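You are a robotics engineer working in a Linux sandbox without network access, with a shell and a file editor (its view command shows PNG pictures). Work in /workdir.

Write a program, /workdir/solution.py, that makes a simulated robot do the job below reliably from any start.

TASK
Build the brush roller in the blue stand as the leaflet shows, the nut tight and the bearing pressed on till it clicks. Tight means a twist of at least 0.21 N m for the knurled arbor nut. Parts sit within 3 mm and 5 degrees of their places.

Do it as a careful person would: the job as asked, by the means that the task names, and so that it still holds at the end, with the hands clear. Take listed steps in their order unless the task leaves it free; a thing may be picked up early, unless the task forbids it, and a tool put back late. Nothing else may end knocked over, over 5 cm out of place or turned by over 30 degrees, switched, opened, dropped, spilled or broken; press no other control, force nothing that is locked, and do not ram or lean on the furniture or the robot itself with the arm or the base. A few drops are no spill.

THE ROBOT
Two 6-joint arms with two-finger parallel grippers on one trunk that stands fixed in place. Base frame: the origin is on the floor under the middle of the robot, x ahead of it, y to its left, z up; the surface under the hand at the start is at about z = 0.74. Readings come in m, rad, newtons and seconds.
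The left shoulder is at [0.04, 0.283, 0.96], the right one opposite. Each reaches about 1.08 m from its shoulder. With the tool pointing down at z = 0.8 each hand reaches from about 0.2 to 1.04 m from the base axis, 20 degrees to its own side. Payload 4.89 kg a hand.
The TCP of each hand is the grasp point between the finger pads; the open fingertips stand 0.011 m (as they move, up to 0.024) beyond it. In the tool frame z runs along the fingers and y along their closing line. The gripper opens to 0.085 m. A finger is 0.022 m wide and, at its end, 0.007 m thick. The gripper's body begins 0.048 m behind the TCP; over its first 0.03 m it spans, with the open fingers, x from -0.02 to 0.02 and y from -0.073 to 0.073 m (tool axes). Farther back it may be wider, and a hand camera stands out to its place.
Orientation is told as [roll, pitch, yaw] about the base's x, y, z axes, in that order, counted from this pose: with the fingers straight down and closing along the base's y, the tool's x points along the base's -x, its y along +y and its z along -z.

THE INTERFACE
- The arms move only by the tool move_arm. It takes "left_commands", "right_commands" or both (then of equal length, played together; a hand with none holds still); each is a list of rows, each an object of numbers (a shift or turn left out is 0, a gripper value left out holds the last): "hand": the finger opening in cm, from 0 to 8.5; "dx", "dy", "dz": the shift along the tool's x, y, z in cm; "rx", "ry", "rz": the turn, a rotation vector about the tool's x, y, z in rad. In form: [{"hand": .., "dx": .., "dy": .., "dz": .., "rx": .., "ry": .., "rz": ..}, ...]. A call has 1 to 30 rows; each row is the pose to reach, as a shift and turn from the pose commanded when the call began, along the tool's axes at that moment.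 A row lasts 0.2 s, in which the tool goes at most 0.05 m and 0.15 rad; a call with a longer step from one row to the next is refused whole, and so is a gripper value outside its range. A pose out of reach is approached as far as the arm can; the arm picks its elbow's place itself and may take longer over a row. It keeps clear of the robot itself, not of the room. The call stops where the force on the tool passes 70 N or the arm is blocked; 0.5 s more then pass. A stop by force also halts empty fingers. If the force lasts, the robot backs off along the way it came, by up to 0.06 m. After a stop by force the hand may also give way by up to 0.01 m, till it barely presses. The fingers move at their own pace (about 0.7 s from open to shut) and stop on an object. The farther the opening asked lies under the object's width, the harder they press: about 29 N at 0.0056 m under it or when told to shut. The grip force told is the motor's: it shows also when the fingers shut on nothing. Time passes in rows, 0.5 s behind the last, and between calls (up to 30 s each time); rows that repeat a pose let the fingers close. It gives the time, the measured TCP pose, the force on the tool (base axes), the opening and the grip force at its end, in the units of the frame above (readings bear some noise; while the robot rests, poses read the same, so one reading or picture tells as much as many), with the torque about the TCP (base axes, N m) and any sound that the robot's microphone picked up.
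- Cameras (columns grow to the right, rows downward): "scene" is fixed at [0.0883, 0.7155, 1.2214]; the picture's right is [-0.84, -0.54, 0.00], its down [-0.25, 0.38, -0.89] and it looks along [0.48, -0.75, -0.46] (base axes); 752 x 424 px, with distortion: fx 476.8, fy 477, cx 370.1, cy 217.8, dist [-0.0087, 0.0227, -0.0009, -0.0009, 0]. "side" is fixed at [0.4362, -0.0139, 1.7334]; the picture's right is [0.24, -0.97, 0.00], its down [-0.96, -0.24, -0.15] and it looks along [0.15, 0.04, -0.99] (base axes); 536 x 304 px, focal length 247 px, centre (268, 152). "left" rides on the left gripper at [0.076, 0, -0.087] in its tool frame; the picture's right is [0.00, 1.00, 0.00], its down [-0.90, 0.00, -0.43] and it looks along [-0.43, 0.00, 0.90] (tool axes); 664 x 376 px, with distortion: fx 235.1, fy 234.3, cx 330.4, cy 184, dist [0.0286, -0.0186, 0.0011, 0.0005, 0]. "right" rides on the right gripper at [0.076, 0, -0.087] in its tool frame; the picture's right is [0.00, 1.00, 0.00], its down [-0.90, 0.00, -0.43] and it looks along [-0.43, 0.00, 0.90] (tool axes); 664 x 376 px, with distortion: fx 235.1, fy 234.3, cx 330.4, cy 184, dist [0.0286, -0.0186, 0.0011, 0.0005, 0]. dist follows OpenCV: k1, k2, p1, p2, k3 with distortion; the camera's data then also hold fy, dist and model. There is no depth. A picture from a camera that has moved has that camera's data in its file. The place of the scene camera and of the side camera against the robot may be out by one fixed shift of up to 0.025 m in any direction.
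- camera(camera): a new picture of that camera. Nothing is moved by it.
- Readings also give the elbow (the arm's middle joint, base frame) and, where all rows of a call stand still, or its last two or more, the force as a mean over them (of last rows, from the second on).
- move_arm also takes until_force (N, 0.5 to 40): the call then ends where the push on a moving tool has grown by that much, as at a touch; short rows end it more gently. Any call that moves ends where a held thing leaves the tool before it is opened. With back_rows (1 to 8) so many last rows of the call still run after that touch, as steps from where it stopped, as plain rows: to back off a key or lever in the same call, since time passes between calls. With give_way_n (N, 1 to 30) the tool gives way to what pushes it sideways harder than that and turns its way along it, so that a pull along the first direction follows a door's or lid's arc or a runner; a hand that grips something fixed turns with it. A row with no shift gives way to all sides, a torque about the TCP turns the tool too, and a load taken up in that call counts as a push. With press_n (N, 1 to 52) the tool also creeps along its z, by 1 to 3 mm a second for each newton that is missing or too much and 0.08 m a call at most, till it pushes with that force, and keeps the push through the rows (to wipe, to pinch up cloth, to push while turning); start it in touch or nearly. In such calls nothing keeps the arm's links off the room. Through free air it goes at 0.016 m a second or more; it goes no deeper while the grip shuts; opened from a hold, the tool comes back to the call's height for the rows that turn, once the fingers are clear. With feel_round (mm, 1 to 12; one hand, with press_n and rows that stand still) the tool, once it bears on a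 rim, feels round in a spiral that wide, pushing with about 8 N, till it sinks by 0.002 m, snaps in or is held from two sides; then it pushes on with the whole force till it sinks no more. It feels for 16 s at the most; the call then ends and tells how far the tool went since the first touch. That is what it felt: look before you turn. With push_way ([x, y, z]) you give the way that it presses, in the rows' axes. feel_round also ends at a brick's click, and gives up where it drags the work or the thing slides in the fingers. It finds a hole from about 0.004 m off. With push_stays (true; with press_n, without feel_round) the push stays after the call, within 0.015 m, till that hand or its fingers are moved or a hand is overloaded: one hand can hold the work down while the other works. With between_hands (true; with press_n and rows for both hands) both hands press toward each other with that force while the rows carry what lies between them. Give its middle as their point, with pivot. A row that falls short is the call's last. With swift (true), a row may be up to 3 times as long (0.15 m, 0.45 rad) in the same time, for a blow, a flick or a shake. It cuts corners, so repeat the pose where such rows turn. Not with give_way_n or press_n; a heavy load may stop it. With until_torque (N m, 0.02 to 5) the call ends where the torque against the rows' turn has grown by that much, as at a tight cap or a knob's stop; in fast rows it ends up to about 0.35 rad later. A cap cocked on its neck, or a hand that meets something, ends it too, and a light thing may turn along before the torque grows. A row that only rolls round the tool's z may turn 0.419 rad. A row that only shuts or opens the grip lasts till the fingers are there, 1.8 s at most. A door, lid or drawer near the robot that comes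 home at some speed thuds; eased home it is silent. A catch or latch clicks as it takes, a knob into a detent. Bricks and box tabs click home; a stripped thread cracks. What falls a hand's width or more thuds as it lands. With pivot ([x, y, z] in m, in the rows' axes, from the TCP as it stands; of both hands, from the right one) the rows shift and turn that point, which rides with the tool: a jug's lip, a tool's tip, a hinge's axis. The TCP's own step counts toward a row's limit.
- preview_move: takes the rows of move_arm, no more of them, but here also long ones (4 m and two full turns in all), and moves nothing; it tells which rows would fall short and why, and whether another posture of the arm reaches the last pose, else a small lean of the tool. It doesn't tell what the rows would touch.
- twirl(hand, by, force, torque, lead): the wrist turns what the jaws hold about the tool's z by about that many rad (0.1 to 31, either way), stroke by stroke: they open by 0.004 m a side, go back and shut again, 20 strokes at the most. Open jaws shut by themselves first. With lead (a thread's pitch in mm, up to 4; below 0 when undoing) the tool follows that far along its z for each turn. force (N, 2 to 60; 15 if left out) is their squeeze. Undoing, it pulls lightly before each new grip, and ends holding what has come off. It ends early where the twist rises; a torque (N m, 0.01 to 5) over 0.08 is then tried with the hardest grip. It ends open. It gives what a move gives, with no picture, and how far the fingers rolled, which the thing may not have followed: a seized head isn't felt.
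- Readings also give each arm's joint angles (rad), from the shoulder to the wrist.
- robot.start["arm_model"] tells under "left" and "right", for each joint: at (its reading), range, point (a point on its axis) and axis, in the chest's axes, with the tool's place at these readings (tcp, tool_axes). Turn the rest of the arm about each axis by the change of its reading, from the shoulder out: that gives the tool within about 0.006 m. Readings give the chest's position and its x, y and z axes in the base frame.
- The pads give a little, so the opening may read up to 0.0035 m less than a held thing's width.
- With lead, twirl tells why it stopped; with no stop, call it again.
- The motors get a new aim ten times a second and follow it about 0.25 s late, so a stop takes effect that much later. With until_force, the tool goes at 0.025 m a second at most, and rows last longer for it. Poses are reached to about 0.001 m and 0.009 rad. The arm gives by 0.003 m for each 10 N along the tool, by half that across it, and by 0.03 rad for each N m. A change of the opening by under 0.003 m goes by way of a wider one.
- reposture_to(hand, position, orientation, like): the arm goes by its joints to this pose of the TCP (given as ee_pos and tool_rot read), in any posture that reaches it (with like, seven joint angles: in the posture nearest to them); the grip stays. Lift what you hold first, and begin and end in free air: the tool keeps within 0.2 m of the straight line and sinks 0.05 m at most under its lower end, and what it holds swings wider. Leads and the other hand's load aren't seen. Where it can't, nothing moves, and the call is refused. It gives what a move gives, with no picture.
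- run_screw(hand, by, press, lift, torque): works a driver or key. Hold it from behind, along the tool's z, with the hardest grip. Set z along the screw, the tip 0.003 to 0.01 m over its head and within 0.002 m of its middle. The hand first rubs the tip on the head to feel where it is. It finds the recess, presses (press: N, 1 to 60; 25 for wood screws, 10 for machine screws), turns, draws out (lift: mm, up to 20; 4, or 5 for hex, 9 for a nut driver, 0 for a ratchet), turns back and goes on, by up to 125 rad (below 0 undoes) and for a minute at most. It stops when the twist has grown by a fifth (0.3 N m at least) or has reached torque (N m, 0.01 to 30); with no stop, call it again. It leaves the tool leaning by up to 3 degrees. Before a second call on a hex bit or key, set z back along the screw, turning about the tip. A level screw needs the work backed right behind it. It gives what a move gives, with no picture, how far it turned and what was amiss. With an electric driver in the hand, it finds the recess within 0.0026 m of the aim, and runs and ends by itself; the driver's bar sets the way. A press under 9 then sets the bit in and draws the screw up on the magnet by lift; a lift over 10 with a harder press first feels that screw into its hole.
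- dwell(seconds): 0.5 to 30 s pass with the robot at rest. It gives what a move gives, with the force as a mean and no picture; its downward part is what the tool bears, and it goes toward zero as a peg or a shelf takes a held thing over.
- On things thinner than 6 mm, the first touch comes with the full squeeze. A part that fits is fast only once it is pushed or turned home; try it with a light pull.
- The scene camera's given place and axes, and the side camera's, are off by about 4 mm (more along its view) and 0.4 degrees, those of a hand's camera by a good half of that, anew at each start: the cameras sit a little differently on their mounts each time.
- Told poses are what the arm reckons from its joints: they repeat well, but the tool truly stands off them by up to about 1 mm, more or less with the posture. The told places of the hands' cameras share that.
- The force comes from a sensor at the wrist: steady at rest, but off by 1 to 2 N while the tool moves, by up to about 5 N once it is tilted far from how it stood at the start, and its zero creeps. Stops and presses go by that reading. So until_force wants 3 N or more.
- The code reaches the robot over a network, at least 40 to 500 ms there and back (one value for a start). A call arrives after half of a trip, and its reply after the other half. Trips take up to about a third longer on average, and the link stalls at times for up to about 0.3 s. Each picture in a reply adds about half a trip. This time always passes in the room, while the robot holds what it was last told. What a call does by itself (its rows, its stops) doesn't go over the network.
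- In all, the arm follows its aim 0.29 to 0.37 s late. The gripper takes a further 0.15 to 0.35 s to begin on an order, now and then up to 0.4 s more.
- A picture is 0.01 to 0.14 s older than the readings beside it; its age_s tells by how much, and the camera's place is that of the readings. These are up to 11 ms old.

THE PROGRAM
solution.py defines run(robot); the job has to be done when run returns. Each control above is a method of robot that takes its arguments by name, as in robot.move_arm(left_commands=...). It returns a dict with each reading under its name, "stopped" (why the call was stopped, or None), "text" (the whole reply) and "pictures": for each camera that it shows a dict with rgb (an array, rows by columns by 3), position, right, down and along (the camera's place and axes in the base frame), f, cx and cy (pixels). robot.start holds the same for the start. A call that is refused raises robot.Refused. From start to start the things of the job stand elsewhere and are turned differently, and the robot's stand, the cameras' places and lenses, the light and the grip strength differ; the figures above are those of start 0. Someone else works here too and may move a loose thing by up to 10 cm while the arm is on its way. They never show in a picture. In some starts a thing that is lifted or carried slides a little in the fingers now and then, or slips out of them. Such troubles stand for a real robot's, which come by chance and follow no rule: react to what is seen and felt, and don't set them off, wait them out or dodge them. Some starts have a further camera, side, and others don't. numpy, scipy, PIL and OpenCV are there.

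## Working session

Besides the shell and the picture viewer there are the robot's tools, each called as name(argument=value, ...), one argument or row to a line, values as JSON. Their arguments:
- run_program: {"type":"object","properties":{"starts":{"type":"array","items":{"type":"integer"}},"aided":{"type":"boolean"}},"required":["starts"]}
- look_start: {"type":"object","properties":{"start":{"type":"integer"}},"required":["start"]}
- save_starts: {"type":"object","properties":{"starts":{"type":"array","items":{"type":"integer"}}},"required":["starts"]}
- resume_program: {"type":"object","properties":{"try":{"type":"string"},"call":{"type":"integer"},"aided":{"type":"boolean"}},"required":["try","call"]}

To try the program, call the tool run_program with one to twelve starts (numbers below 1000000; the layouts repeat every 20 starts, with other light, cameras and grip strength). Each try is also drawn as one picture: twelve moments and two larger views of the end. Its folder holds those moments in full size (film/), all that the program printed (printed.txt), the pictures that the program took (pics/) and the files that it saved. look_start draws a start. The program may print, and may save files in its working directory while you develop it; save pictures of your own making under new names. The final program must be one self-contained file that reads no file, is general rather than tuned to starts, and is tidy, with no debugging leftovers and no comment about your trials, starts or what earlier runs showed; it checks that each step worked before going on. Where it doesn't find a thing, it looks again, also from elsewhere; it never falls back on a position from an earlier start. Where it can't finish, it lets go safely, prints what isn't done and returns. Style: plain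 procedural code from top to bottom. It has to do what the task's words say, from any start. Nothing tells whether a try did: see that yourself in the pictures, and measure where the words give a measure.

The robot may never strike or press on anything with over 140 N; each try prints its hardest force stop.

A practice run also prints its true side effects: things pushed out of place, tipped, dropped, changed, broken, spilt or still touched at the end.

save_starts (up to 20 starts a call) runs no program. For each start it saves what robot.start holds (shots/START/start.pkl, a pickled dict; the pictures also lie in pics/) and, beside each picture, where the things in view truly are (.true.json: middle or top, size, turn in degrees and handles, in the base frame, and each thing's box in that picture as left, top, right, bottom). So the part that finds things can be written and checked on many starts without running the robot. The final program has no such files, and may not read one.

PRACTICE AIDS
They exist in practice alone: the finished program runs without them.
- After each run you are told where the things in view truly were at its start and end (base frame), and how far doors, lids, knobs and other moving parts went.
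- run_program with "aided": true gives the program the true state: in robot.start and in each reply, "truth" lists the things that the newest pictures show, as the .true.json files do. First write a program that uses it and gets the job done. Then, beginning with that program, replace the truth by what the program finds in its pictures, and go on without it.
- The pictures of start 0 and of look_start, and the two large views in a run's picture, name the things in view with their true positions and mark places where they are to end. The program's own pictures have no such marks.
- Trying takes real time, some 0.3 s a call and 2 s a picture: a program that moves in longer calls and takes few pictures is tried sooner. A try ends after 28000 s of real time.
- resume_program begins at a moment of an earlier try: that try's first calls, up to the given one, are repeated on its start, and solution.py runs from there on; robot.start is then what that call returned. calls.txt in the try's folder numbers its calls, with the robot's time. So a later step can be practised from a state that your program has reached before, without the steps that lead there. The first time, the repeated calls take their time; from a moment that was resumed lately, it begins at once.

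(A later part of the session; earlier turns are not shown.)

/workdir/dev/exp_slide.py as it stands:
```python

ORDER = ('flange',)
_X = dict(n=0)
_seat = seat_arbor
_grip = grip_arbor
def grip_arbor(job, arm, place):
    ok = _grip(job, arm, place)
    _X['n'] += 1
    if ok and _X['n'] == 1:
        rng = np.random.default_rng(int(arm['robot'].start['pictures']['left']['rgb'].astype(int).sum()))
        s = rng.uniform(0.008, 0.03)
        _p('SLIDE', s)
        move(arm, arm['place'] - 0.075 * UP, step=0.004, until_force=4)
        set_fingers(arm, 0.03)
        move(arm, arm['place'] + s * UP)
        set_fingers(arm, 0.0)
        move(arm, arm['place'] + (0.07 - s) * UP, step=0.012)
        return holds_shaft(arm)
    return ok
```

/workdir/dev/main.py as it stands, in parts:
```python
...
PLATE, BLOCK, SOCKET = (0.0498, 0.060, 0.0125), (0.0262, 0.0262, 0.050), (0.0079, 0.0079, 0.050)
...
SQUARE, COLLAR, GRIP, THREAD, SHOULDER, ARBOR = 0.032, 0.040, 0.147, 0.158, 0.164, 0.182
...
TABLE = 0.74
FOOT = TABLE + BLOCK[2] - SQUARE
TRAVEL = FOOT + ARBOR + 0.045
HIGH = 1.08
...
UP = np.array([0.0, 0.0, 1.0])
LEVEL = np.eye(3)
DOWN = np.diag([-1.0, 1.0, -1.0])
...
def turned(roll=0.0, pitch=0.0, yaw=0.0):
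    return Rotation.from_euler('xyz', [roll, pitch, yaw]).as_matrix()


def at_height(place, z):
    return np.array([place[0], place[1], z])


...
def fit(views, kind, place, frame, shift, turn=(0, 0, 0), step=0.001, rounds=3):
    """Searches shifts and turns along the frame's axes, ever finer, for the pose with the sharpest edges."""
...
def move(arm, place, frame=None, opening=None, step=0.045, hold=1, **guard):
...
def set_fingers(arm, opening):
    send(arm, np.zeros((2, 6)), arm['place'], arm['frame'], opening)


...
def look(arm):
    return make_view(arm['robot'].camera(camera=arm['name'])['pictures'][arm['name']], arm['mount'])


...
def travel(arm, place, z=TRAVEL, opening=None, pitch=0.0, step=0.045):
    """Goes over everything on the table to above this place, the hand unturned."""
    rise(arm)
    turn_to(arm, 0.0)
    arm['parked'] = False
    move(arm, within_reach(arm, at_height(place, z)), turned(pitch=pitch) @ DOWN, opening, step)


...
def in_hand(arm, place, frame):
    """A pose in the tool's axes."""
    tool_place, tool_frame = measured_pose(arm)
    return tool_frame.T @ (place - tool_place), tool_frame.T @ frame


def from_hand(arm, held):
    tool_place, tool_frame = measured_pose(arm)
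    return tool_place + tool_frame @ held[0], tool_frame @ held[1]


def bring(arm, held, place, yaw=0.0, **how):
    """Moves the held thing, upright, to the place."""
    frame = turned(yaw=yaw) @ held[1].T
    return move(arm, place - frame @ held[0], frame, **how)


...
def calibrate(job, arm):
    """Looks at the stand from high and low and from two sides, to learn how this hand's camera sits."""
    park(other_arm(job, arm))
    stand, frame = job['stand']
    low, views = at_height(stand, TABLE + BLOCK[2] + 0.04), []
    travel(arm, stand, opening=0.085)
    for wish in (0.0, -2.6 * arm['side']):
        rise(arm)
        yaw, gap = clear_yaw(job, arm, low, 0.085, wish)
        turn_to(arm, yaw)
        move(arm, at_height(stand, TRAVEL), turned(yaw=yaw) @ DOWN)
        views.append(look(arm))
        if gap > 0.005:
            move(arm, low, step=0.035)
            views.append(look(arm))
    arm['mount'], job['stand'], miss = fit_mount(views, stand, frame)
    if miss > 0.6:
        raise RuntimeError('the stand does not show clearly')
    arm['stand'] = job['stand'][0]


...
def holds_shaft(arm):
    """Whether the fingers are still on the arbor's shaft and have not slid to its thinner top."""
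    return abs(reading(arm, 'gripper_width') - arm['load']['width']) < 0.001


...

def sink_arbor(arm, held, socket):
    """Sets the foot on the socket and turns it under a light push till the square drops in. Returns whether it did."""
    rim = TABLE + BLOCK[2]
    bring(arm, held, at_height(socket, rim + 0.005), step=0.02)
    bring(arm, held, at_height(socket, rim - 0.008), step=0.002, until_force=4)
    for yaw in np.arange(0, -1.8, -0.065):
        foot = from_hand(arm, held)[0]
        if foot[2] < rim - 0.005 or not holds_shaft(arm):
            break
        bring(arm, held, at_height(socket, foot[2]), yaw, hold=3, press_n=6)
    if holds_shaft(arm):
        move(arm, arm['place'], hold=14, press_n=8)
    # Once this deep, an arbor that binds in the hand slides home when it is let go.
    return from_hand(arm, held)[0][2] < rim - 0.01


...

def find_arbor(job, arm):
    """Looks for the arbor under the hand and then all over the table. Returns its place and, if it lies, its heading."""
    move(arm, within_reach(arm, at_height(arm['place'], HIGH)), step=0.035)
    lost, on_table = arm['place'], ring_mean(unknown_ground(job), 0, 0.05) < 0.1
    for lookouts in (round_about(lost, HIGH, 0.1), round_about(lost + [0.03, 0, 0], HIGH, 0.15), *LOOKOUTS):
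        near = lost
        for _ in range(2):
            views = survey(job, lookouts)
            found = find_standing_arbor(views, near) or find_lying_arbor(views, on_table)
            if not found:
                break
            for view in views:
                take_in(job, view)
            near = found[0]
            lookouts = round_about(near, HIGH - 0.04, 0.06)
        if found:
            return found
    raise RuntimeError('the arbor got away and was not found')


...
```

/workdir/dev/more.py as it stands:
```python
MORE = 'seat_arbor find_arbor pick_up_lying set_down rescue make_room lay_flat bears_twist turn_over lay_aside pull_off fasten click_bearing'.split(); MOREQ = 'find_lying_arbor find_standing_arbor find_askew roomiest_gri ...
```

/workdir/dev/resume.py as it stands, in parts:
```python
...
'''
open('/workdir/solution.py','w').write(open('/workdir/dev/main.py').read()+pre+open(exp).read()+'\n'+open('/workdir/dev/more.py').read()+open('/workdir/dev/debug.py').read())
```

run_program(
  starts=[60,61,62,63,64,65,66,67,68,69,70,73],
  aided=true,
)

```text
start 60: the program ran to its end; ended at 496 s after 265 calls; force stops 0; side effects: none; picture: runs/033_start60/film.png
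truly, at the start (base frame, m): arbor middle [0.67, 0.21, 0.839], turned -78.0 degrees; arbor flange middle [0.587, 0.321, 0.745], turned 175.0 degrees; steel wheel brush middle [0.459, -0.085, 0.75], turned -46.0 degrees; spacer ring middle [0.551, 0.213, 0.745], turned 32.0 degrees; brass wheel brush middle [0.736, 0.058, 0.75], turned 14.0 degrees; spacer ring middle [0.657, 0.39, 0.745], turned 173.0 degrees; nylon wheel brush middle [0.614, -0.145, 0.75], turned 33.0 degrees; arbor flange middle [0.488, 0.407, 0.745], turned -37.0 degrees; knurled arbor nut middle [0.566, -0.219, 0.747], turned -105.0 degrees; ball bearing middle [0.689, -0.024, 0.745], turned -164.0 degrees; leaflet middle [0.958, 0.1, 0.873], turned -86.0 degrees
truly, at the end (base frame, m): arbor middle [0.6, 0.05, 0.849], turned 1.0 degrees; arbor flange middle [0.6, 0.05, 0.803], turned 175.0 degrees; steel wheel brush middle [0.459, -0.085, 0.75], turned -46.0 degrees; spacer ring middle [0.551, 0.213, 0.745], turned 32.0 degrees; brass wheel brush middle [0.736, 0.058, 0.75], turned 14.0 degrees; spacer ring middle [0.657, 0.39, 0.745], turned 173.0 degrees; nylon wheel brush middle [0.614, -0.145, 0.75], turned 33.0 degrees; arbor flange middle [0.488, 0.407, 0.745], turned -37.0 degrees; knurled arbor nut middle [0.566, -0.219, 0.747], turned -105.0 degrees; ball bearing middle [0.689, -0.024, 0.745], turned -164.0 degrees
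The brush roller is built.
sim time 496.2

start 61: the program ran to its end; ended at 161 s after 88 calls; force stops 0; side effects: none; picture: runs/033_start61/film.png
truly, at the start (base frame, m): arbor middle [0.72, 0.26, 0.839], turned -78.0 degrees; arbor flange middle [0.743, 0.405, 0.745], turned -168.0 degrees; steel wheel brush middle [0.799, 0.131, 0.75], turned -57.0 degrees; spacer ring middle [0.586, 0.242, 0.745], turned -49.0 degrees; brass wheel brush middle [0.537, -0.182, 0.75], turned 35.0 degrees; spacer ring middle [0.759, 0.207, 0.745], turned 90.0 degrees; nylon wheel brush middle [0.717, -0.243, 0.75], turned 152.0 degrees; arbor flange middle [0.491, 0.193, 0.745], turned -28.0 degrees; knurled arbor nut middle [0.688, -0.082, 0.747], turned 77.0 degrees; ball bearing middle [0.617, 0.011, 0.745], turned 93.0 degrees
truly, at the end (base frame, m): arbor middle [0.65, 0.1, 0.849], turned -89.0 degrees; arbor flange middle [0.743, 0.405, 0.745], turned -168.0 degrees; steel wheel brush middle [0.799, 0.131, 0.75], turned -57.0 degrees; spacer ring middle [0.586, 0.242, 0.745], turned -49.0 degrees; brass wheel brush middle [0.537, -0.182, 0.75], turned 35.0 degrees; spacer ring middle [0.759, 0.207, 0.745], turned 90.0 degrees; nylon wheel brush middle [0.717, -0.243, 0.75], turned 152.0 degrees; arbor flange middle [0.65, 0.1, 0.803], turned -24.0 degrees; knurled arbor nut middle [0.688, -0.082, 0.747], turned 77.0 degrees; ball bearing middle [0.617, 0.011, 0.745], turned 93.0 degrees
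The brush roller is built.
sim time 160.7

start 62: the program ran to its end; ended at 173 s after 90 calls; force stops 0; side effects: none; picture: runs/033_start62/film.png
truly, at the start (base frame, m): arbor middle [0.72, 0.26, 0.839], turned -78.0 degrees; arbor flange middle [0.751, 0.037, 0.745], turned -100.0 degrees; steel wheel brush middle [0.733, -0.201, 0.75], turned 20.0 degrees; spacer ring middle [0.82, 0.498, 0.745], turned -85.0 degrees; brass wheel brush middle [0.589, -0.031, 0.75], turned 21.0 degrees; spacer ring middle [0.811, 0.178, 0.745], turned -129.0 degrees; nylon wheel brush middle [0.625, -0.251, 0.75], turned 110.0 degrees; arbor flange middle [0.501, 0.018, 0.745], turned -65.0 degrees; knurled arbor nut middle [0.763, -0.107, 0.747], turned -54.0 degrees; ball bearing middle [0.52, -0.125, 0.745], turned -136.0 degrees
truly, at the end (base frame, m): arbor middle [0.65, 0.1, 0.849], turned -89.0 degrees; arbor flange middle [0.65, 0.101, 0.803], turned -99.0 degrees; steel wheel brush middle [0.733, -0.201, 0.75], turned 20.0 degrees; spacer ring middle [0.82, 0.498, 0.745], turned -85.0 degrees; brass wheel brush middle [0.589, -0.031, 0.75], turned 21.0 degrees; spacer ring middle [0.811, 0.178, 0.745], turned -129.0 degrees; nylon wheel brush middle [0.625, -0.251, 0.75], turned 110.0 degrees; arbor flange middle [0.501, 0.018, 0.745], turned -65.0 degrees; knurled arbor nut middle [0.763, -0.107, 0.747], turned -54.0 degrees; ball bearing middle [0.52, -0.125, 0.745], turned -136.0 degrees
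The brush roller is built.
sim time 172.3

start 63: the program ran to its end; ended at 153 s after 88 calls; force stops 0; side effects: none; picture: runs/033_start63/film.png
truly, at the start (base frame, m): arbor middle [0.67, 0.21, 0.839], turned -78.0 degrees; arbor flange middle [0.451, 0.173, 0.745], turned 88.0 degrees; steel wheel brush middle [0.646, -0.219, 0.75], turned 69.0 degrees; spacer ring middle [0.559, 0.253, 0.745], turned 158.0 degrees; brass wheel brush middle [0.57, -0.116, 0.75], turned 49.0 degrees; spacer ring middle [0.847, 0.23, 0.745], turned -86.0 degrees; nylon wheel brush middle [0.531, 0.14, 0.75], turned -103.0 degrees; arbor flange middle [0.576, 0.484, 0.745], turned 55.0 degrees; knurled arbor nut middle [0.777, -0.086, 0.747], turned -66.0 degrees; ball bearing middle [0.679, -0.087, 0.745], turned 21.0 degrees; leaflet middle [0.936, -0.034, 0.873], turned -84.0 degrees
truly, at the end (base frame, m): arbor middle [0.6, 0.05, 0.849], turned -89.0 degrees; arbor flange middle [0.6, 0.05, 0.803], turned 83.0 degrees; steel wheel brush middle [0.646, -0.219, 0.75], turned 69.0 degrees; spacer ring middle [0.559, 0.253, 0.745], turned 158.0 degrees; brass wheel brush middle [0.57, -0.116, 0.75], turned 49.0 degrees; spacer ring middle [0.847, 0.23, 0.745], turned -86.0 degrees; nylon wheel brush middle [0.531, 0.14, 0.75], turned -103.0 degrees; arbor flange middle [0.576, 0.484, 0.745], turned 55.0 degrees; knurled arbor nut middle [0.777, -0.086, 0.747], turned -66.0 degrees; ball bearing middle [0.679, -0.087, 0.745], turned 21.0 degrees
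The brush roller is built.
sim time 152.9

start 64: the program ran to its end; ended at 156 s after 89 calls; force stops 0; side effects: none; picture: runs/033_start64/film.png
truly, at the start (base frame, m): arbor middle [0.72, 0.16, 0.839], turned -78.0 degrees; arbor flange middle [0.78, -0.051, 0.745], turned 32.0 degrees; steel wheel brush middle [0.658, -0.093, 0.75], turned -68.0 degrees; spacer ring middle [0.698, 0.316, 0.745], turned 164.0 degrees; brass wheel brush middle [0.528, -0.037, 0.75], turned -59.0 degrees; spacer ring middle [0.655, 0.391, 0.745], turned -105.0 degrees; nylon wheel brush middle [0.725, -0.35, 0.75], turned 140.0 degrees; arbor flange middle [0.82, 0.109, 0.745], turned -73.0 degrees; knurled arbor nut middle [0.729, -0.202, 0.747], turned -171.0 degrees; ball bearing middle [0.489, -0.239, 0.745], turned -101.0 degrees
truly, at the end (base frame, m): arbor middle [0.65, 0.0, 0.849], turned -89.0 degrees; arbor flange middle [0.65, 0.0, 0.803], turned 32.0 degrees; steel wheel brush middle [0.658, -0.093, 0.75], turned -68.0 degrees; spacer ring middle [0.698, 0.316, 0.745], turned 164.0 degrees; brass wheel brush middle [0.528, -0.037, 0.75], turned -59.0 degrees; spacer ring middle [0.655, 0.391, 0.745], turned -105.0 degrees; nylon wheel brush middle [0.725, -0.35, 0.75], turned 140.0 degrees; arbor flange middle [0.82, 0.109, 0.745], turned -73.0 degrees; knurled arbor nut middle [0.729, -0.202, 0.747], turned -171.0 degrees; ball bearing middle [0.489, -0.239, 0.745], turned -101.0 degrees
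The brush roller is built.
sim time 155.8

start 65: the program ran to its end; ended at 148 s after 88 calls; force stops 0; side effects: none; picture: runs/033_start65/film.png
truly, at the start (base frame, m): arbor middle [0.77, 0.21, 0.839], turned -78.0 degrees; arbor flange middle [0.838, 0.035, 0.745], turned 74.0 degrees; steel wheel brush middle [0.871, -0.06, 0.75], turned 133.0 degrees; spacer ring middle [0.86, 0.12, 0.745], turned -121.0 degrees; brass wheel brush middle [0.797, -0.329, 0.75], turned -32.0 degrees; spacer ring middle [0.547, 0.107, 0.745], turned -53.0 degrees; nylon wheel brush middle [0.625, -0.155, 0.75], turned -54.0 degrees; arbor flange middle [0.786, 0.328, 0.745], turned -48.0 degrees; knurled arbor nut middle [0.695, -0.077, 0.747], turned -118.0 degrees; ball bearing middle [0.787, -0.188, 0.745], turned -55.0 degrees
truly, at the end (base frame, m): arbor middle [0.7, 0.05, 0.849], turned -89.0 degrees; arbor flange middle [0.7, 0.05, 0.803], turned 82.0 degrees; steel wheel brush middle [0.871, -0.06, 0.75], turned 133.0 degrees; spacer ring middle [0.86, 0.12, 0.745], turned -121.0 degrees; brass wheel brush middle [0.797, -0.329, 0.75], turned -32.0 degrees; spacer ring middle [0.547, 0.107, 0.745], turned -53.0 degrees; nylon wheel brush middle [0.625, -0.155, 0.75], turned -54.0 degrees; arbor flange middle [0.786, 0.328, 0.745], turned -48.0 degrees; knurled arbor nut middle [0.695, -0.077, 0.747], turned -118.0 degrees; ball bearing middle [0.787, -0.188, 0.745], turned -55.0 degrees
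The brush roller is built.
sim time 148.0

start 66: the program ran to its end; ended at 148 s after 89 calls; force stops 0; side effects: none; picture: runs/033_start66/film.png
truly, at the start (base frame, m): arbor middle [0.67, 0.26, 0.839], turned -78.0 degrees; arbor flange middle [0.503, -0.024, 0.745], turned -121.0 degrees; steel wheel brush middle [0.442, -0.322, 0.75], turned 100.0 degrees; spacer ring middle [0.696, 0.178, 0.745], turned -85.0 degrees; brass wheel brush middle [0.754, 0.095, 0.75], turned 126.0 degrees; spacer ring middle [0.744, 0.301, 0.745], turned 82.0 degrees; nylon wheel brush middle [0.509, -0.148, 0.75], turned -148.0 degrees; arbor flange middle [0.568, 0.398, 0.745], turned 88.0 degrees; knurled arbor nut middle [0.81, -0.315, 0.747], turned -94.0 degrees; ball bearing middle [0.691, -0.093, 0.745], turned 50.0 degrees; leaflet middle [0.931, 0.079, 0.873], turned -89.0 degrees
truly, at the end (base frame, m): arbor middle [0.6, 0.1, 0.849], turned -90.0 degrees; arbor flange middle [0.6, 0.1, 0.803], turned -123.0 degrees; steel wheel brush middle [0.442, -0.322, 0.75], turned 100.0 degrees; spacer ring middle [0.696, 0.178, 0.745], turned -85.0 degrees; brass wheel brush middle [0.754, 0.095, 0.75], turned 126.0 degrees; spacer ring middle [0.744, 0.301, 0.745], turned 82.0 degrees; nylon wheel brush middle [0.509, -0.148, 0.75], turned -148.0 degrees; arbor flange middle [0.568, 0.398, 0.745], turned 88.0 degrees; knurled arbor nut middle [0.81, -0.315, 0.747], turned -94.0 degrees; ball bearing middle [0.691, -0.093, 0.745], turned 50.0 degrees
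The brush roller is built.
sim time 147.7

start 67: the program ran to its end; ended at 494 s after 266 calls; force stops 0; side effects: none; picture: runs/033_start67/film.png
truly, at the start (base frame, m): arbor middle [0.72, 0.26, 0.839], turned -78.0 degrees; arbor flange middle [0.61, 0.384, 0.745], turned 100.0 degrees; steel wheel brush middle [0.728, 0.092, 0.75], turned 52.0 degrees; spacer ring middle [0.73, 0.434, 0.745], turned -63.0 degrees; brass wheel brush middle [0.822, 0.005, 0.75], turned 18.0 degrees; spacer ring middle [0.823, 0.292, 0.745], turned 35.0 degrees; nylon wheel brush middle [0.592, -0.069, 0.75], turned -70.0 degrees; arbor flange middle [0.826, 0.206, 0.745], turned 119.0 degrees; knurled arbor nut middle [0.69, -0.143, 0.747], turned 53.0 degrees; ball bearing middle [0.663, -0.285, 0.745], turned 27.0 degrees
truly, at the end (base frame, m): arbor middle [0.65, 0.1, 0.849], turned -180.0 degrees; arbor flange middle [0.61, 0.384, 0.745], turned 100.0 degrees; steel wheel brush middle [0.728, 0.092, 0.75], turned 52.0 degrees; spacer ring middle [0.73, 0.445, 0.745], turned -64.0 degrees; brass wheel brush middle [0.822, 0.005, 0.75], turned 18.0 degrees; spacer ring middle [0.823, 0.291, 0.745], turned 36.0 degrees; nylon wheel brush middle [0.592, -0.069, 0.75], turned -70.0 degrees; arbor flange middle [0.65, 0.099, 0.803], turned 119.0 degrees; knurled arbor nut middle [0.69, -0.143, 0.747], turned 53.0 degrees; ball bearing middle [0.663, -0.285, 0.745], turned 27.0 degrees
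The brush roller is built.
sim time 493.4

start 68: the program ran to its end; ended at 158 s after 89 calls; force stops 0; side effects: none; picture: runs/033_start68/film.png
truly, at the start (base frame, m): arbor middle [0.67, 0.21, 0.839], turned -78.0 degrees; arbor flange middle [0.728, -0.026, 0.745], turned -40.0 degrees; steel wheel brush middle [0.477, -0.034, 0.75], turned 136.0 degrees; spacer ring middle [0.645, 0.421, 0.745], turned 30.0 degrees; brass wheel brush middle [0.642, -0.182, 0.75], turned -22.0 degrees; spacer ring middle [0.806, 0.061, 0.745], turned 55.0 degrees; nylon wheel brush middle [0.397, -0.177, 0.75], turned -94.0 degrees; arbor flange middle [0.519, 0.258, 0.745], turned 51.0 degrees; knurled arbor nut middle [0.727, -0.194, 0.747], turned -63.0 degrees; ball bearing middle [0.621, -0.088, 0.745], turned -69.0 degrees; leaflet middle [0.976, 0.084, 0.873], turned -97.0 degrees; supply carton middle [1.025, -0.46, 0.79], turned -94.0 degrees
truly, at the end (base frame, m): arbor middle [0.6, 0.05, 0.849], turned -89.0 degrees; arbor flange middle [0.599, 0.05, 0.803], turned -42.0 degrees; steel wheel brush middle [0.477, -0.034, 0.75], turned 136.0 degrees; spacer ring middle [0.645, 0.421, 0.745], turned 30.0 degrees; brass wheel brush middle [0.642, -0.182, 0.75], turned -22.0 degrees; spacer ring middle [0.806, 0.061, 0.745], turned 55.0 degrees; nylon wheel brush middle [0.397, -0.177, 0.75], turned -94.0 degrees; arbor flange middle [0.519, 0.258, 0.745], turned 51.0 degrees; knurled arbor nut middle [0.727, -0.194, 0.747], turned -63.0 degrees; ball bearing middle [0.621, -0.088, 0.745], turned -69.0 degrees
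The brush roller is built.
sim time 158.2

start 69: the program ran to its end; ended at 161 s after 88 calls; force stops 0; side effects: none; picture: runs/033_start69/film.png
truly, at the start (base frame, m): arbor middle [0.72, 0.21, 0.839], turned -78.0 degrees; arbor flange middle [0.627, 0.292, 0.745], turned 161.0 degrees; steel wheel brush middle [0.54, -0.266, 0.75], turned 65.0 degrees; spacer ring middle [0.818, 0.056, 0.745], turned -158.0 degrees; brass wheel brush middle [0.498, 0.09, 0.75], turned 120.0 degrees; spacer ring middle [0.584, 0.226, 0.745], turned 75.0 degrees; nylon wheel brush middle [0.793, -0.113, 0.75], turned -86.0 degrees; arbor flange middle [0.866, 0.338, 0.745], turned 128.0 degrees; knurled arbor nut middle [0.647, -0.178, 0.747], turned 124.0 degrees; ball bearing middle [0.726, -0.034, 0.745], turned -156.0 degrees
truly, at the end (base frame, m): arbor middle [0.65, 0.05, 0.849], turned -89.0 degrees; arbor flange middle [0.65, 0.05, 0.803], turned 172.0 degrees; steel wheel brush middle [0.54, -0.266, 0.75], turned 65.0 degrees; spacer ring middle [0.818, 0.056, 0.745], turned -158.0 degrees; brass wheel brush middle [0.498, 0.09, 0.75], turned 120.0 degrees; spacer ring middle [0.584, 0.226, 0.745], turned 75.0 degrees; nylon wheel brush middle [0.793, -0.113, 0.75], turned -86.0 degrees; arbor flange middle [0.866, 0.338, 0.745], turned 128.0 degrees; knurled arbor nut middle [0.647, -0.178, 0.747], turned 124.0 degrees; ball bearing middle [0.726, -0.034, 0.745], turned -156.0 degrees
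The brush roller is built.
sim time 161.4

start 70: the program ran to its end; ended at 228 s after 124 calls; force stops 0; side effects: none; picture: runs/033_start70/film.png
truly, at the start (base frame, m): arbor middle [0.72, 0.11, 0.839], turned -78.0 degrees; arbor flange middle [0.536, 0.104, 0.745], turned 42.0 degrees; steel wheel brush middle [0.783, -0.197, 0.75], turned -136.0 degrees; spacer ring middle [0.75, 0.258, 0.745], turned 159.0 degrees; brass wheel brush middle [0.612, -0.184, 0.75], turned 96.0 degrees; spacer ring middle [0.522, 0.01, 0.745], turned 135.0 degrees; nylon wheel brush middle [0.565, -0.278, 0.75], turned -6.0 degrees; arbor flange middle [0.762, -0.027, 0.745], turned -159.0 degrees; knurled arbor nut middle [0.649, -0.262, 0.747], turned -92.0 degrees; ball bearing middle [0.703, -0.37, 0.745], turned 19.0 degrees
truly, at the end (base frame, m): arbor middle [0.65, -0.05, 0.849], turned -90.0 degrees; arbor flange middle [0.536, 0.104, 0.745], turned 42.0 degrees; steel wheel brush middle [0.783, -0.197, 0.75], turned -136.0 degrees; spacer ring middle [0.75, 0.258, 0.745], turned 159.0 degrees; brass wheel brush middle [0.612, -0.184, 0.75], turned 96.0 degrees; spacer ring middle [0.522, 0.01, 0.745], turned 135.0 degrees; nylon wheel brush middle [0.565, -0.278, 0.75], turned -6.0 degrees; arbor flange middle [0.65, -0.051, 0.803], turned -133.0 degrees; knurled arbor nut middle [0.649, -0.262, 0.747], turned -92.0 degrees; ball bearing middle [0.703, -0.37, 0.745], turned 19.0 degrees
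The brush roller is built.
sim time 228.4

start 73: the program ran to its end; ended at 226 s after 117 calls; force stops 0; side effects: none; picture: runs/033_start73/film.png
truly, at the start (base frame, m): arbor middle [0.72, 0.26, 0.839], turned -78.0 degrees; arbor flange middle [0.501, 0.236, 0.745], turned -13.0 degrees; steel wheel brush middle [0.839, -0.059, 0.75], turned 136.0 degrees; spacer ring middle [0.571, 0.088, 0.745], turned -179.0 degrees; brass wheel brush middle [0.728, -0.057, 0.75], turned -156.0 degrees; spacer ring middle [0.674, 0.499, 0.745], turned 168.0 degrees; nylon wheel brush middle [0.699, -0.223, 0.75], turned 144.0 degrees; arbor flange middle [0.605, 0.319, 0.745], turned -55.0 degrees; knurled arbor nut middle [0.808, 0.091, 0.747], turned -57.0 degrees; ball bearing middle [0.613, 0.003, 0.745], turned -101.0 degrees
truly, at the end (base frame, m): arbor middle [0.65, 0.1, 0.849], turned -90.0 degrees; arbor flange middle [0.65, 0.1, 0.803], turned -23.0 degrees; steel wheel brush middle [0.839, -0.059, 0.75], turned 136.0 degrees; spacer ring middle [0.571, 0.088, 0.745], turned -179.0 degrees; brass wheel brush middle [0.728, -0.057, 0.75], turned -156.0 degrees; spacer ring middle [0.674, 0.499, 0.745], turned 168.0 degrees; nylon wheel brush middle [0.699, -0.223, 0.75], turned 144.0 degrees; arbor flange middle [0.605, 0.319, 0.745], turned -55.0 degrees; knurled arbor nut middle [0.808, 0.091, 0.747], turned -57.0 degrees; ball bearing middle [0.613, 0.003, 0.745], turned -101.0 degrees
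The brush roller is built.
sim time 225.5
```

```bash
cd /workdir; for s in 60 61 62 63 64 65 66 67 68 69 70 73; do echo "== $s"; grep -h "SLIDE\|grip_arbor ->\|seat_arbor ->\|sink_arbor \|find_arbor ->\|set_down (" runs/033_start$s/log.txt | cut -c1-140; done
```

```text
== 60
  78.2      SLIDE 0.027775704883312283
  89.1    grip_arbor -> True
  94.4      sink_arbor (left ([  1.7   1.1 171.7] R[-179.8    0.1 -180. ]) [600.7  51.2 740. ])
 144.8      sink_arbor -> False
 151.0      sink_arbor (left ([-11.1  -0.5 174. ] R[-179.8    4.6 -180. ]) [600.5  50.8 740. ])
 201.7      sink_arbor -> False
 207.8      sink_arbor (left ([-10.7  -0.2 171. ] R[-179.8    4.6 -180. ]) [600.5  51.  740. ])
 258.2      sink_arbor -> False
 258.2    seat_arbor -> False
 258.2    set_down (left)
 304.0    find_arbor -> ([774. 160. 751.] 5.68)
 332.7    set_down (left)
 395.3    find_arbor -> ([454.7 492.2 738.4] None)
 420.8    grip_arbor -> True
 432.5      sink_arbor (left ([  0.5   0.2 146.5] R[179.8   0.1 179.9]) [600.4  51.1 740. ])
 455.6      sink_arbor -> True
 461.3    seat_arbor -> True
== 61
  86.3      SLIDE 0.02346678586446229
  97.6    grip_arbor -> True
 103.0      sink_arbor (left ([  0.4   0.4 170.8] R[-179.9   -0.1  179.8]) [648.8 100.6 740. ])
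 117.9      sink_arbor -> True
 123.7    seat_arbor -> True
== 62
  90.9      SLIDE 0.018189271255828227
 103.0    grip_arbor -> True
 108.7      sink_arbor (left ([ -1.6  -0.2 165.6] R[180.    0.  179.9]) [649.6 100.2 740. ])
 124.4      sink_arbor -> True
 130.7    seat_arbor -> True
== 63
  80.2      SLIDE 0.015245711425380414
  91.4    grip_arbor -> True
  96.8      sink_arbor (left ([ -1.3   0.  163.3] R[179.9   0.  180. ]) [599.4  50.3 740. ])
 111.0      sink_arbor -> True
 116.6    seat_arbor -> True
== 64
  80.1      SLIDE 0.009080892504948366
  91.4    grip_arbor -> True
  96.7      sink_arbor (left ([ -1.2   0.8 157.1] R[-179.9    0.1 -180. ]) [650.3   0.5 740. ])
 110.7      sink_arbor -> True
 116.2    seat_arbor -> True
== 65
  77.9      SLIDE 0.01838594941440881
  88.8    grip_arbor -> True
  94.0      sink_arbor (left ([ -0.8   0.3 165.9] R[-180.     0.  -179.7]) [700.3  51.2 740. ])
 107.7      sink_arbor -> True
 113.0    seat_arbor -> True
== 66
  76.0      SLIDE 0.018084397667141986
  86.7    grip_arbor -> True
  91.9      sink_arbor (left ([  0.8   0.7 163.8] R[-179.9   -0.2  179.5]) [600.8 100.1 740. ])
 105.1      sink_arbor -> True
 110.3    seat_arbor -> True
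== 67
  78.7      SLIDE 0.02774920330769153
  89.5    grip_arbor -> True
  94.7      sink_arbor (left ([  1.8  -0.4 172.1] R[ 179.8    0.  -179.8]) [649.4 100.1 740. ])
 144.6      sink_arbor -> False
 150.7      sink_arbor (left ([  0.8  -1.3 176.1] R[ 179.8    0.  -179.8]) [649.3 100.  740. ])
 200.9      sink_arbor -> False
 206.9      sink_arbor (left ([  2.7  -1.5 174.4] R[ 179.8    0.  -179.8]) [649.5  99.8 740. ])
 257.4      sink_arbor -> False
 257.4    seat_arbor -> False
 257.4    set_down (left)
 303.5    find_arbor -> ([816. 420. 751.] 6.24)
 332.3    set_down (left)
 394.2    find_arbor -> ([468.7 450.9 744. ] None)
 419.2    grip_arbor -> True
 429.6      sink_arbor (left ([ -1.1   0.7 147.5] R[-179.9    0.2 -179.9]) [649.5  99.6 740. ])
 454.1      sink_arbor -> True
 459.9    seat_arbor -> True
== 68
  81.5      SLIDE 0.01903307860931712
  92.4    grip_arbor -> True
  97.7      sink_arbor (left ([ -1.4  -0.5 168.2] R[179.9   0.  180. ]) [600.2  50.8 740. ])
 112.2      sink_arbor -> True
 117.5    seat_arbor -> True
== 69
  85.1      SLIDE 0.017779248515263107
  96.6    grip_arbor -> True
 102.0      sink_arbor (left ([ -2.1   0.2 169.6] R[180.    0.  179.9]) [650.3  51.  740. ])
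 116.9      sink_arbor -> True
 122.9    seat_arbor -> True
== 70
  81.0      SLIDE 0.02947557724550296
  91.7    grip_arbor -> False
  91.7    set_down (left)
 133.8    find_arbor -> ([719.1 110.7 750.6] None)
 160.9    grip_arbor -> True
 166.2      sink_arbor (left ([ -1.5   0.7 147.7] R[-179.9    0.   179.9]) [649.7 -50.3 740. ])
 180.1      sink_arbor -> True
 185.7    seat_arbor -> True
== 73
  85.8      SLIDE 0.008039286232301117
  97.8    grip_arbor -> False
  97.8    set_down (left)
 135.3    find_arbor -> ([718.9 259.8 746.3] None)
 162.2    grip_arbor -> True
 167.6      sink_arbor (left ([ -2.7  -0.3 147.3] R[179.9   0.  180. ]) [649.5  99.1 740. ])
 182.2      sink_arbor -> True
 188.3    seat_arbor -> True
```

```bash
cd /workdir && grep -A12 "SLIDE" runs/033_start73/log.txt | cut -c1-200; grep -A22 "SLIDE" runs/033_start67/log.txt | cut -c1-200; grep -A14 " set_down (" runs/033_start67/log.txt | head -18 | cut -c1-200
```

```text
  85.8      SLIDE 0.008039286232301117
  90.7      #50 move_ l [721.1 259.1 895.2] [ 0.1 -0.1  0. ] F [ 0.8  0.2 -1.4] Tz 0.02 w 15.5 25.0 {'until_force': 4} stopped in row 20 (left hand): the force on the tool changed by as much as was as
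  92.3      #51 move_ l [721.1 259.1 895.4] [ 0.1 -0.1  0. ] F [0.5 0.1 0.7] Tz 0.02 w 30.4 0.0  
  93.5      #52 move_ l [720.9 259.  902.9] [ 0.1 -0.1  0. ] F [ 0.1  0.4 -0.4] Tz 0.0 w 30.4 0.2  
  95.2      #53 move_ l [720.9 259.  902.9] [ 0.  -0.1  0. ] F [ 0.3  0.  -0.1] Tz 0.0 w 15.5 24.8  
  97.8      #54 move_ l [720.9 259.2 964.6] [ 0.1 -0.1  0. ] F [ 0.  -0.4 -0.4] Tz 0.02 w 0.0 18.2  stopped in row 7 (left hand): the held thing left the tool; the commanded pose is now the measured o
  97.8    grip_arbor -> False
  97.8    set_down (left)
  99.9      #55 move_ l [720.9 259.1 964.6] [ 0.  -0.1  0. ] F [-0.1  0.  -0.3] Tz 0.03 w 13.9 0.2  
 100.9      #56 move_ l [720.8 259.1 985.4] [ 0.  -0.1  0. ] F [-0.1  0.1 -0.4] Tz 0.01 w 13.9 0.1  
 103.1      #57 move_ l [720.7 259.  985.3] [ 0.  -0.1  0. ] F [-0.3 -0.3 -0.4] Tz 0.0 w 85.3 0.1  
 103.1    find_arbor (left)
 104.8      #58 move_ l [ 720.4  258.9 1080.5] [ 0.  -0.1  0. ] F [-0.3  0.5  0.5] Tz 0.0 w 85.3 0.0  
  78.7      SLIDE 0.02774920330769153
  83.3      #50 move_ l [719.  259.5 897. ] [0.1 0.  0.2] F [ 0.5 -0.1 -3.1] Tz 0.0 w 15.6 41.5 {'until_force': 4} stopped in row 20 (left hand): the force on the tool changed by as much as was asked;
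  84.9      #51 move_ l [719.  259.5 897. ] [0.1 0.  0.2] F [ 0.1 -0.1 -0.3] Tz 0.0 w 30.0 0.1  
  86.0      #52 move_ l [719.1 259.4 924.5] [0.1 0.  0.2] F [ 0.4  0.  -0.7] Tz -0.01 w 30.0 0.0  
  87.7      #53 move_ l [719.  259.3 924.5] [0.1 0.  0.2] F [ 0.3  0.1 -0.3] Tz -0.01 w 15.2 41.9  
  89.5      #54 move_ l [718.8 259.6 966.8] [0.1 0.1 0.2] F [ 0.4  0.  -3.7] Tz -0.02 w 15.2 41.9  
  89.5    grip_arbor -> True
  89.5    seat_arbor (left)
  90.8      #55 move_ l [719.1 259.9 962.4] [0.1 0.1 0.2] F [-0.2 -0.4 -2.6] Tz 0.0 w 15.2 41.9  
  94.7      #56 move_ l [709.3  99.5 962.6] [-0.1 -0.3 -0.3] F [ 0.   0.6 -2.8] Tz -0.01 w 15.2 41.6  
  94.7      #57 PIC left
  94.7           TRUTH arbor [0.712, 0.1, 0.877] yaw -78.0 tilt 0 [0.786, 0.968]
  94.7      fit ((.) stand) -> ([649.4 100.1 740. ] R[ 0.  0. -0.] 4.293)
  94.7      fit ((.) arbor) -> ([704.7  99.4 813.5] R[-0.3 -0.3 -0.5] 3.433)
  94.7      fit ((.) arbor) -> ([708.3  98.8 790.5] R[-0.3 -0.3 -0.5] 3.913)
  94.7      fit ((.) arbor) -> ([711.5  98.8 790. ] R[-0.3 -1.2 -0.5] 4.069)
  94.7      sink_arbor (left ([  1.8  -0.4 172.1] R[ 179.8    0.  -179.8]) [649.4 100.1 740. ])
  96.7        #58 move_ l [651.4  99.7 966.8] [0.1 0.2 0.2] F [ 0.5 -0.5 -3.1] Tz -0.01 w 15.2 41.8  
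  98.0        #59 move_ l [651.4  99.7 966.3] [0.2 0.2 0.2] F [ 0.9  0.1 -2.8] Tz 0.0 w 15.2 41.5 {'until_force': 4} stopped in row 3 (left hand): the force on the tool changed by as much as was asked
  99.5        #60 move_ l [651.5  99.6 966.3] [ 0.  -0.2  0.2] F [0.7 0.4 2.8] Tz 0.0 w 15.2 42.2 {'press_n': 6} 
 101.0        #61 move_ l [651.1  99.9 966.2] [ 0.2 -0.1 -3.6] F [ 0.4 -0.5  4.1] Tz -0.01 w 15.2 41.8 {'press_n': 6} 
 102.5        #62 move_ l [651.3 100.2 966.2] [ 0.4 -0.2 -6.8] F [-1.1  0.4  4.9] Tz 0.0 w 15.2 41.7 {'press_n': 6} 
 104.1        #63 move_ l [651.3  99.7 966.2] [  0.2  -0.1 -10.9] F [-0.6  0.3  3. ] Tz 0.0 w 15.2 41.9 {'press_n': 6} 
 257.4    set_down (left)
 258.3      #157 move_ l [649.   96.9 981. ] [  -0.3    0.  -100.4] F [ 0.1 -0.2 -3.8] Tz -0.01 w 15.2 42.0  
 260.0      #158 move_ l [649.  97. 981.] [-0.2  0.3 -0.1] F [-0.5 -0.1 -2.4] Tz -0.02 w 15.2 42.2  
 262.6      #159 move_ l [718.6 259.6 985.1] [ 0.1  0.  -0.2] F [ 0.6 -0.5 -2.6] Tz -0.01 w 15.2 41.8  
 263.9      #160 move_ l [720.6 260.3 985.1] [0.1 0.1 0.3] F [ 0.4 -0.2 -3. ] Tz 0.0 w 15.2 42.3  
 268.1      #161 move_ l [722.1 260.1 924.5] [0.1 0.  0.3] F [ 0.4  0.  -2. ] Tz 0.0 w 15.2 41.9 {'until_force': 5} stopped in row 18 (left hand): the force on the tool changed by as much as was asked
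 269.6      #162 move_ l [721.2 260.7 924.5] [0.1 0.  0.3] F [ 0.1 -0.2 -0.2] Tz 0.0 w 30.0 0.1  
 270.8      #163 move_ l [720.5 260.5 985. ] [0.1 0.  0.3] F [ 0.6 -0.6 -1. ] Tz -0.02 w 29.6 0.1  
 272.7      #164 move_ l [720.3 260.  985.3] [0.1 0.  0.3] F [ 0.8 -1.1 -0.8] Tz -0.01 w 85.2 0.1  
 272.7    find_arbor (left)
 274.2      #165 move_ l [ 720.5  260.  1079.5] [0.1 0.  0.3] F [ 0.4 -0.8 -1. ] Tz -0.01 w 85.2 0.1  
 274.2      survey (((0.7109 0.1602 1.08 0) (0.8109 0.1602 1.08 0) (0.8109 0.3602 1.08 0) (0.7109 0.3602 1.08 0)))
 275.8        #166 move_ l [ 711.   160.2 1080. ] [0.1 0.  0.3] F [ 0.9  0.  -0.5] Tz -0.01 w 85.2 0.2  
 275.8        #167 PIC left
 275.8             TRUTH arbor [0.816, 0.422, 0.751] yaw 90.0 tilt 93 [0.727, 0.776]
--
 332.3    set_down (left)
 334.1      #188 move_ l [834.9 419.4 985.4] [  0.   -0.2 177.7] F [ 0.1  0.6 -3.3] Tz -0.01 w 15.6 42.2  
```

```bash
cd /workdir && python3 - <<'E'
p='dev/main.py'; s=open(p).read()
def rep(a,b,n=1):
    global s
    assert s.count(a)==n,(a,s.count(a))
    s=s.replace(a,b)
i=s.index('def sink_arbor'); j=s.index('def find_arbor')
s=s[:i]+'''def sink_arbor(arm, socket):
    """Sets the foot on the socket and turns it under a light push till the square drops in. Returns whether it did."""
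    held = arm['load']['held']
    bring(arm, held, at_height(socket, RIM + 0.005), step=0.02)
    bring(arm, held, at_height(socket, RIM - 0.008), step=0.002, until_force=4)
    for yaw in np.arange(0, -1.8, -0.065):
        foot = from_hand(arm, held)[0]
        if foot[2] < RIM - 0.005 or not holds_shaft(arm):
            break
        bring(arm, held, at_height(socket, foot[2]), yaw, hold=3, press_n=6)
    if holds_shaft(arm):
        move(arm, arm['place'], hold=14, press_n=8)
    return from_hand(arm, held)[0][2] < RIM - 0.01


def hanging_arbor(arm, view):
    """The pose of the held arbor as this view has it: it may have slid down or swung between the fingers."""
    foot, frame = from_hand(arm, arm['load']['held'])
    poses = [fit([view], 'arbor', foot - slid * UP, frame, (0.004, 0.001, 0.008)) for slid in (0.0, 0.016)]
    *steady, sharpness = max(poses, key=lambda pose: pose[2])
    foot, tilted, best = fit([view], 'arbor', *steady, (0.012, 0, 0.003), (0, 0.08, 0))
    return (foot + [0.002, 0, 0], tilted @ turned(pitch=-0.015)) if best > 1.07 * sharpness else steady


def seat_arbor(job, arm):
    """Carries the arbor to the stand, measures both in one picture and sinks it in. Returns whether it sits there."""
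    for _ in range(4):
        for spot in (arm['place'], arm['stand'] + [0.06, 0, 0]):
            move(arm, at_height(spot, RIM + 0.025 + arm['load']['held'][0][2]), DOWN, step=0.012, hold=2)
            if not holds_shaft(arm):
                return False
        view = look(arm)
        socket = fit([view], 'stand', arm['stand'], job['stand'][1], (0.002, 0.002, 0))[0]
        foot, frame = hanging_arbor(arm, view)
        arm['load']['held'] = in_hand(arm, foot, frame)
        if foot[2] > RIM + 0.012 and sink_arbor(arm, socket):
            set_fingers(arm, 0.05)
            arm['load'] = None
            travel(arm, arm['stand'])
            view, foot = look(arm), at_height(arm['stand'], FOOT)
            seated, perched = (fit([view], 'arbor', foot + lift * UP, LEVEL, (0.001, 0.001, 0))[2] for lift in (0.0, SQUARE))
            return seated > max(2.4, perched)
        if not holds_shaft(arm):
            break
    return False


'''+s[j:]
rep('''FOOT = TABLE + BLOCK[2] - SQUARE
''','''RIM = TABLE + BLOCK[2]
FOOT = RIM - SQUARE
''')
rep("at_height(stand, TABLE + BLOCK[2] + 0.04)","at_height(stand, RIM + 0.04)")
open(p,'w').write(s)
E
grep -n "BLOCK\[2\]" dev/main.py; sed -i 's/rng.uniform(0.008, 0.03)/rng.uniform(0.02, 0.031)/' dev/exp_slide.py; cat dev/main.py dev/exp_slide.py dev/more.py dev/debug.py > solution.py; python3 -m pyflakes dev/main.py 2>&1 | head
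```

```text
39:RIM = TABLE + BLOCK[2]
162:            lines.append(side[~hidden | (top == BLOCK[2])])
400:    lifts, scores = np.arange(0, BLOCK[2] + 0.001, 0.005), []
601:    for x, y, z in (PLATE, *((*BLOCK[:2], z) for z in np.linspace(PLATE[2], BLOCK[2], 4))):
python3.13: No module named pyflakes
```

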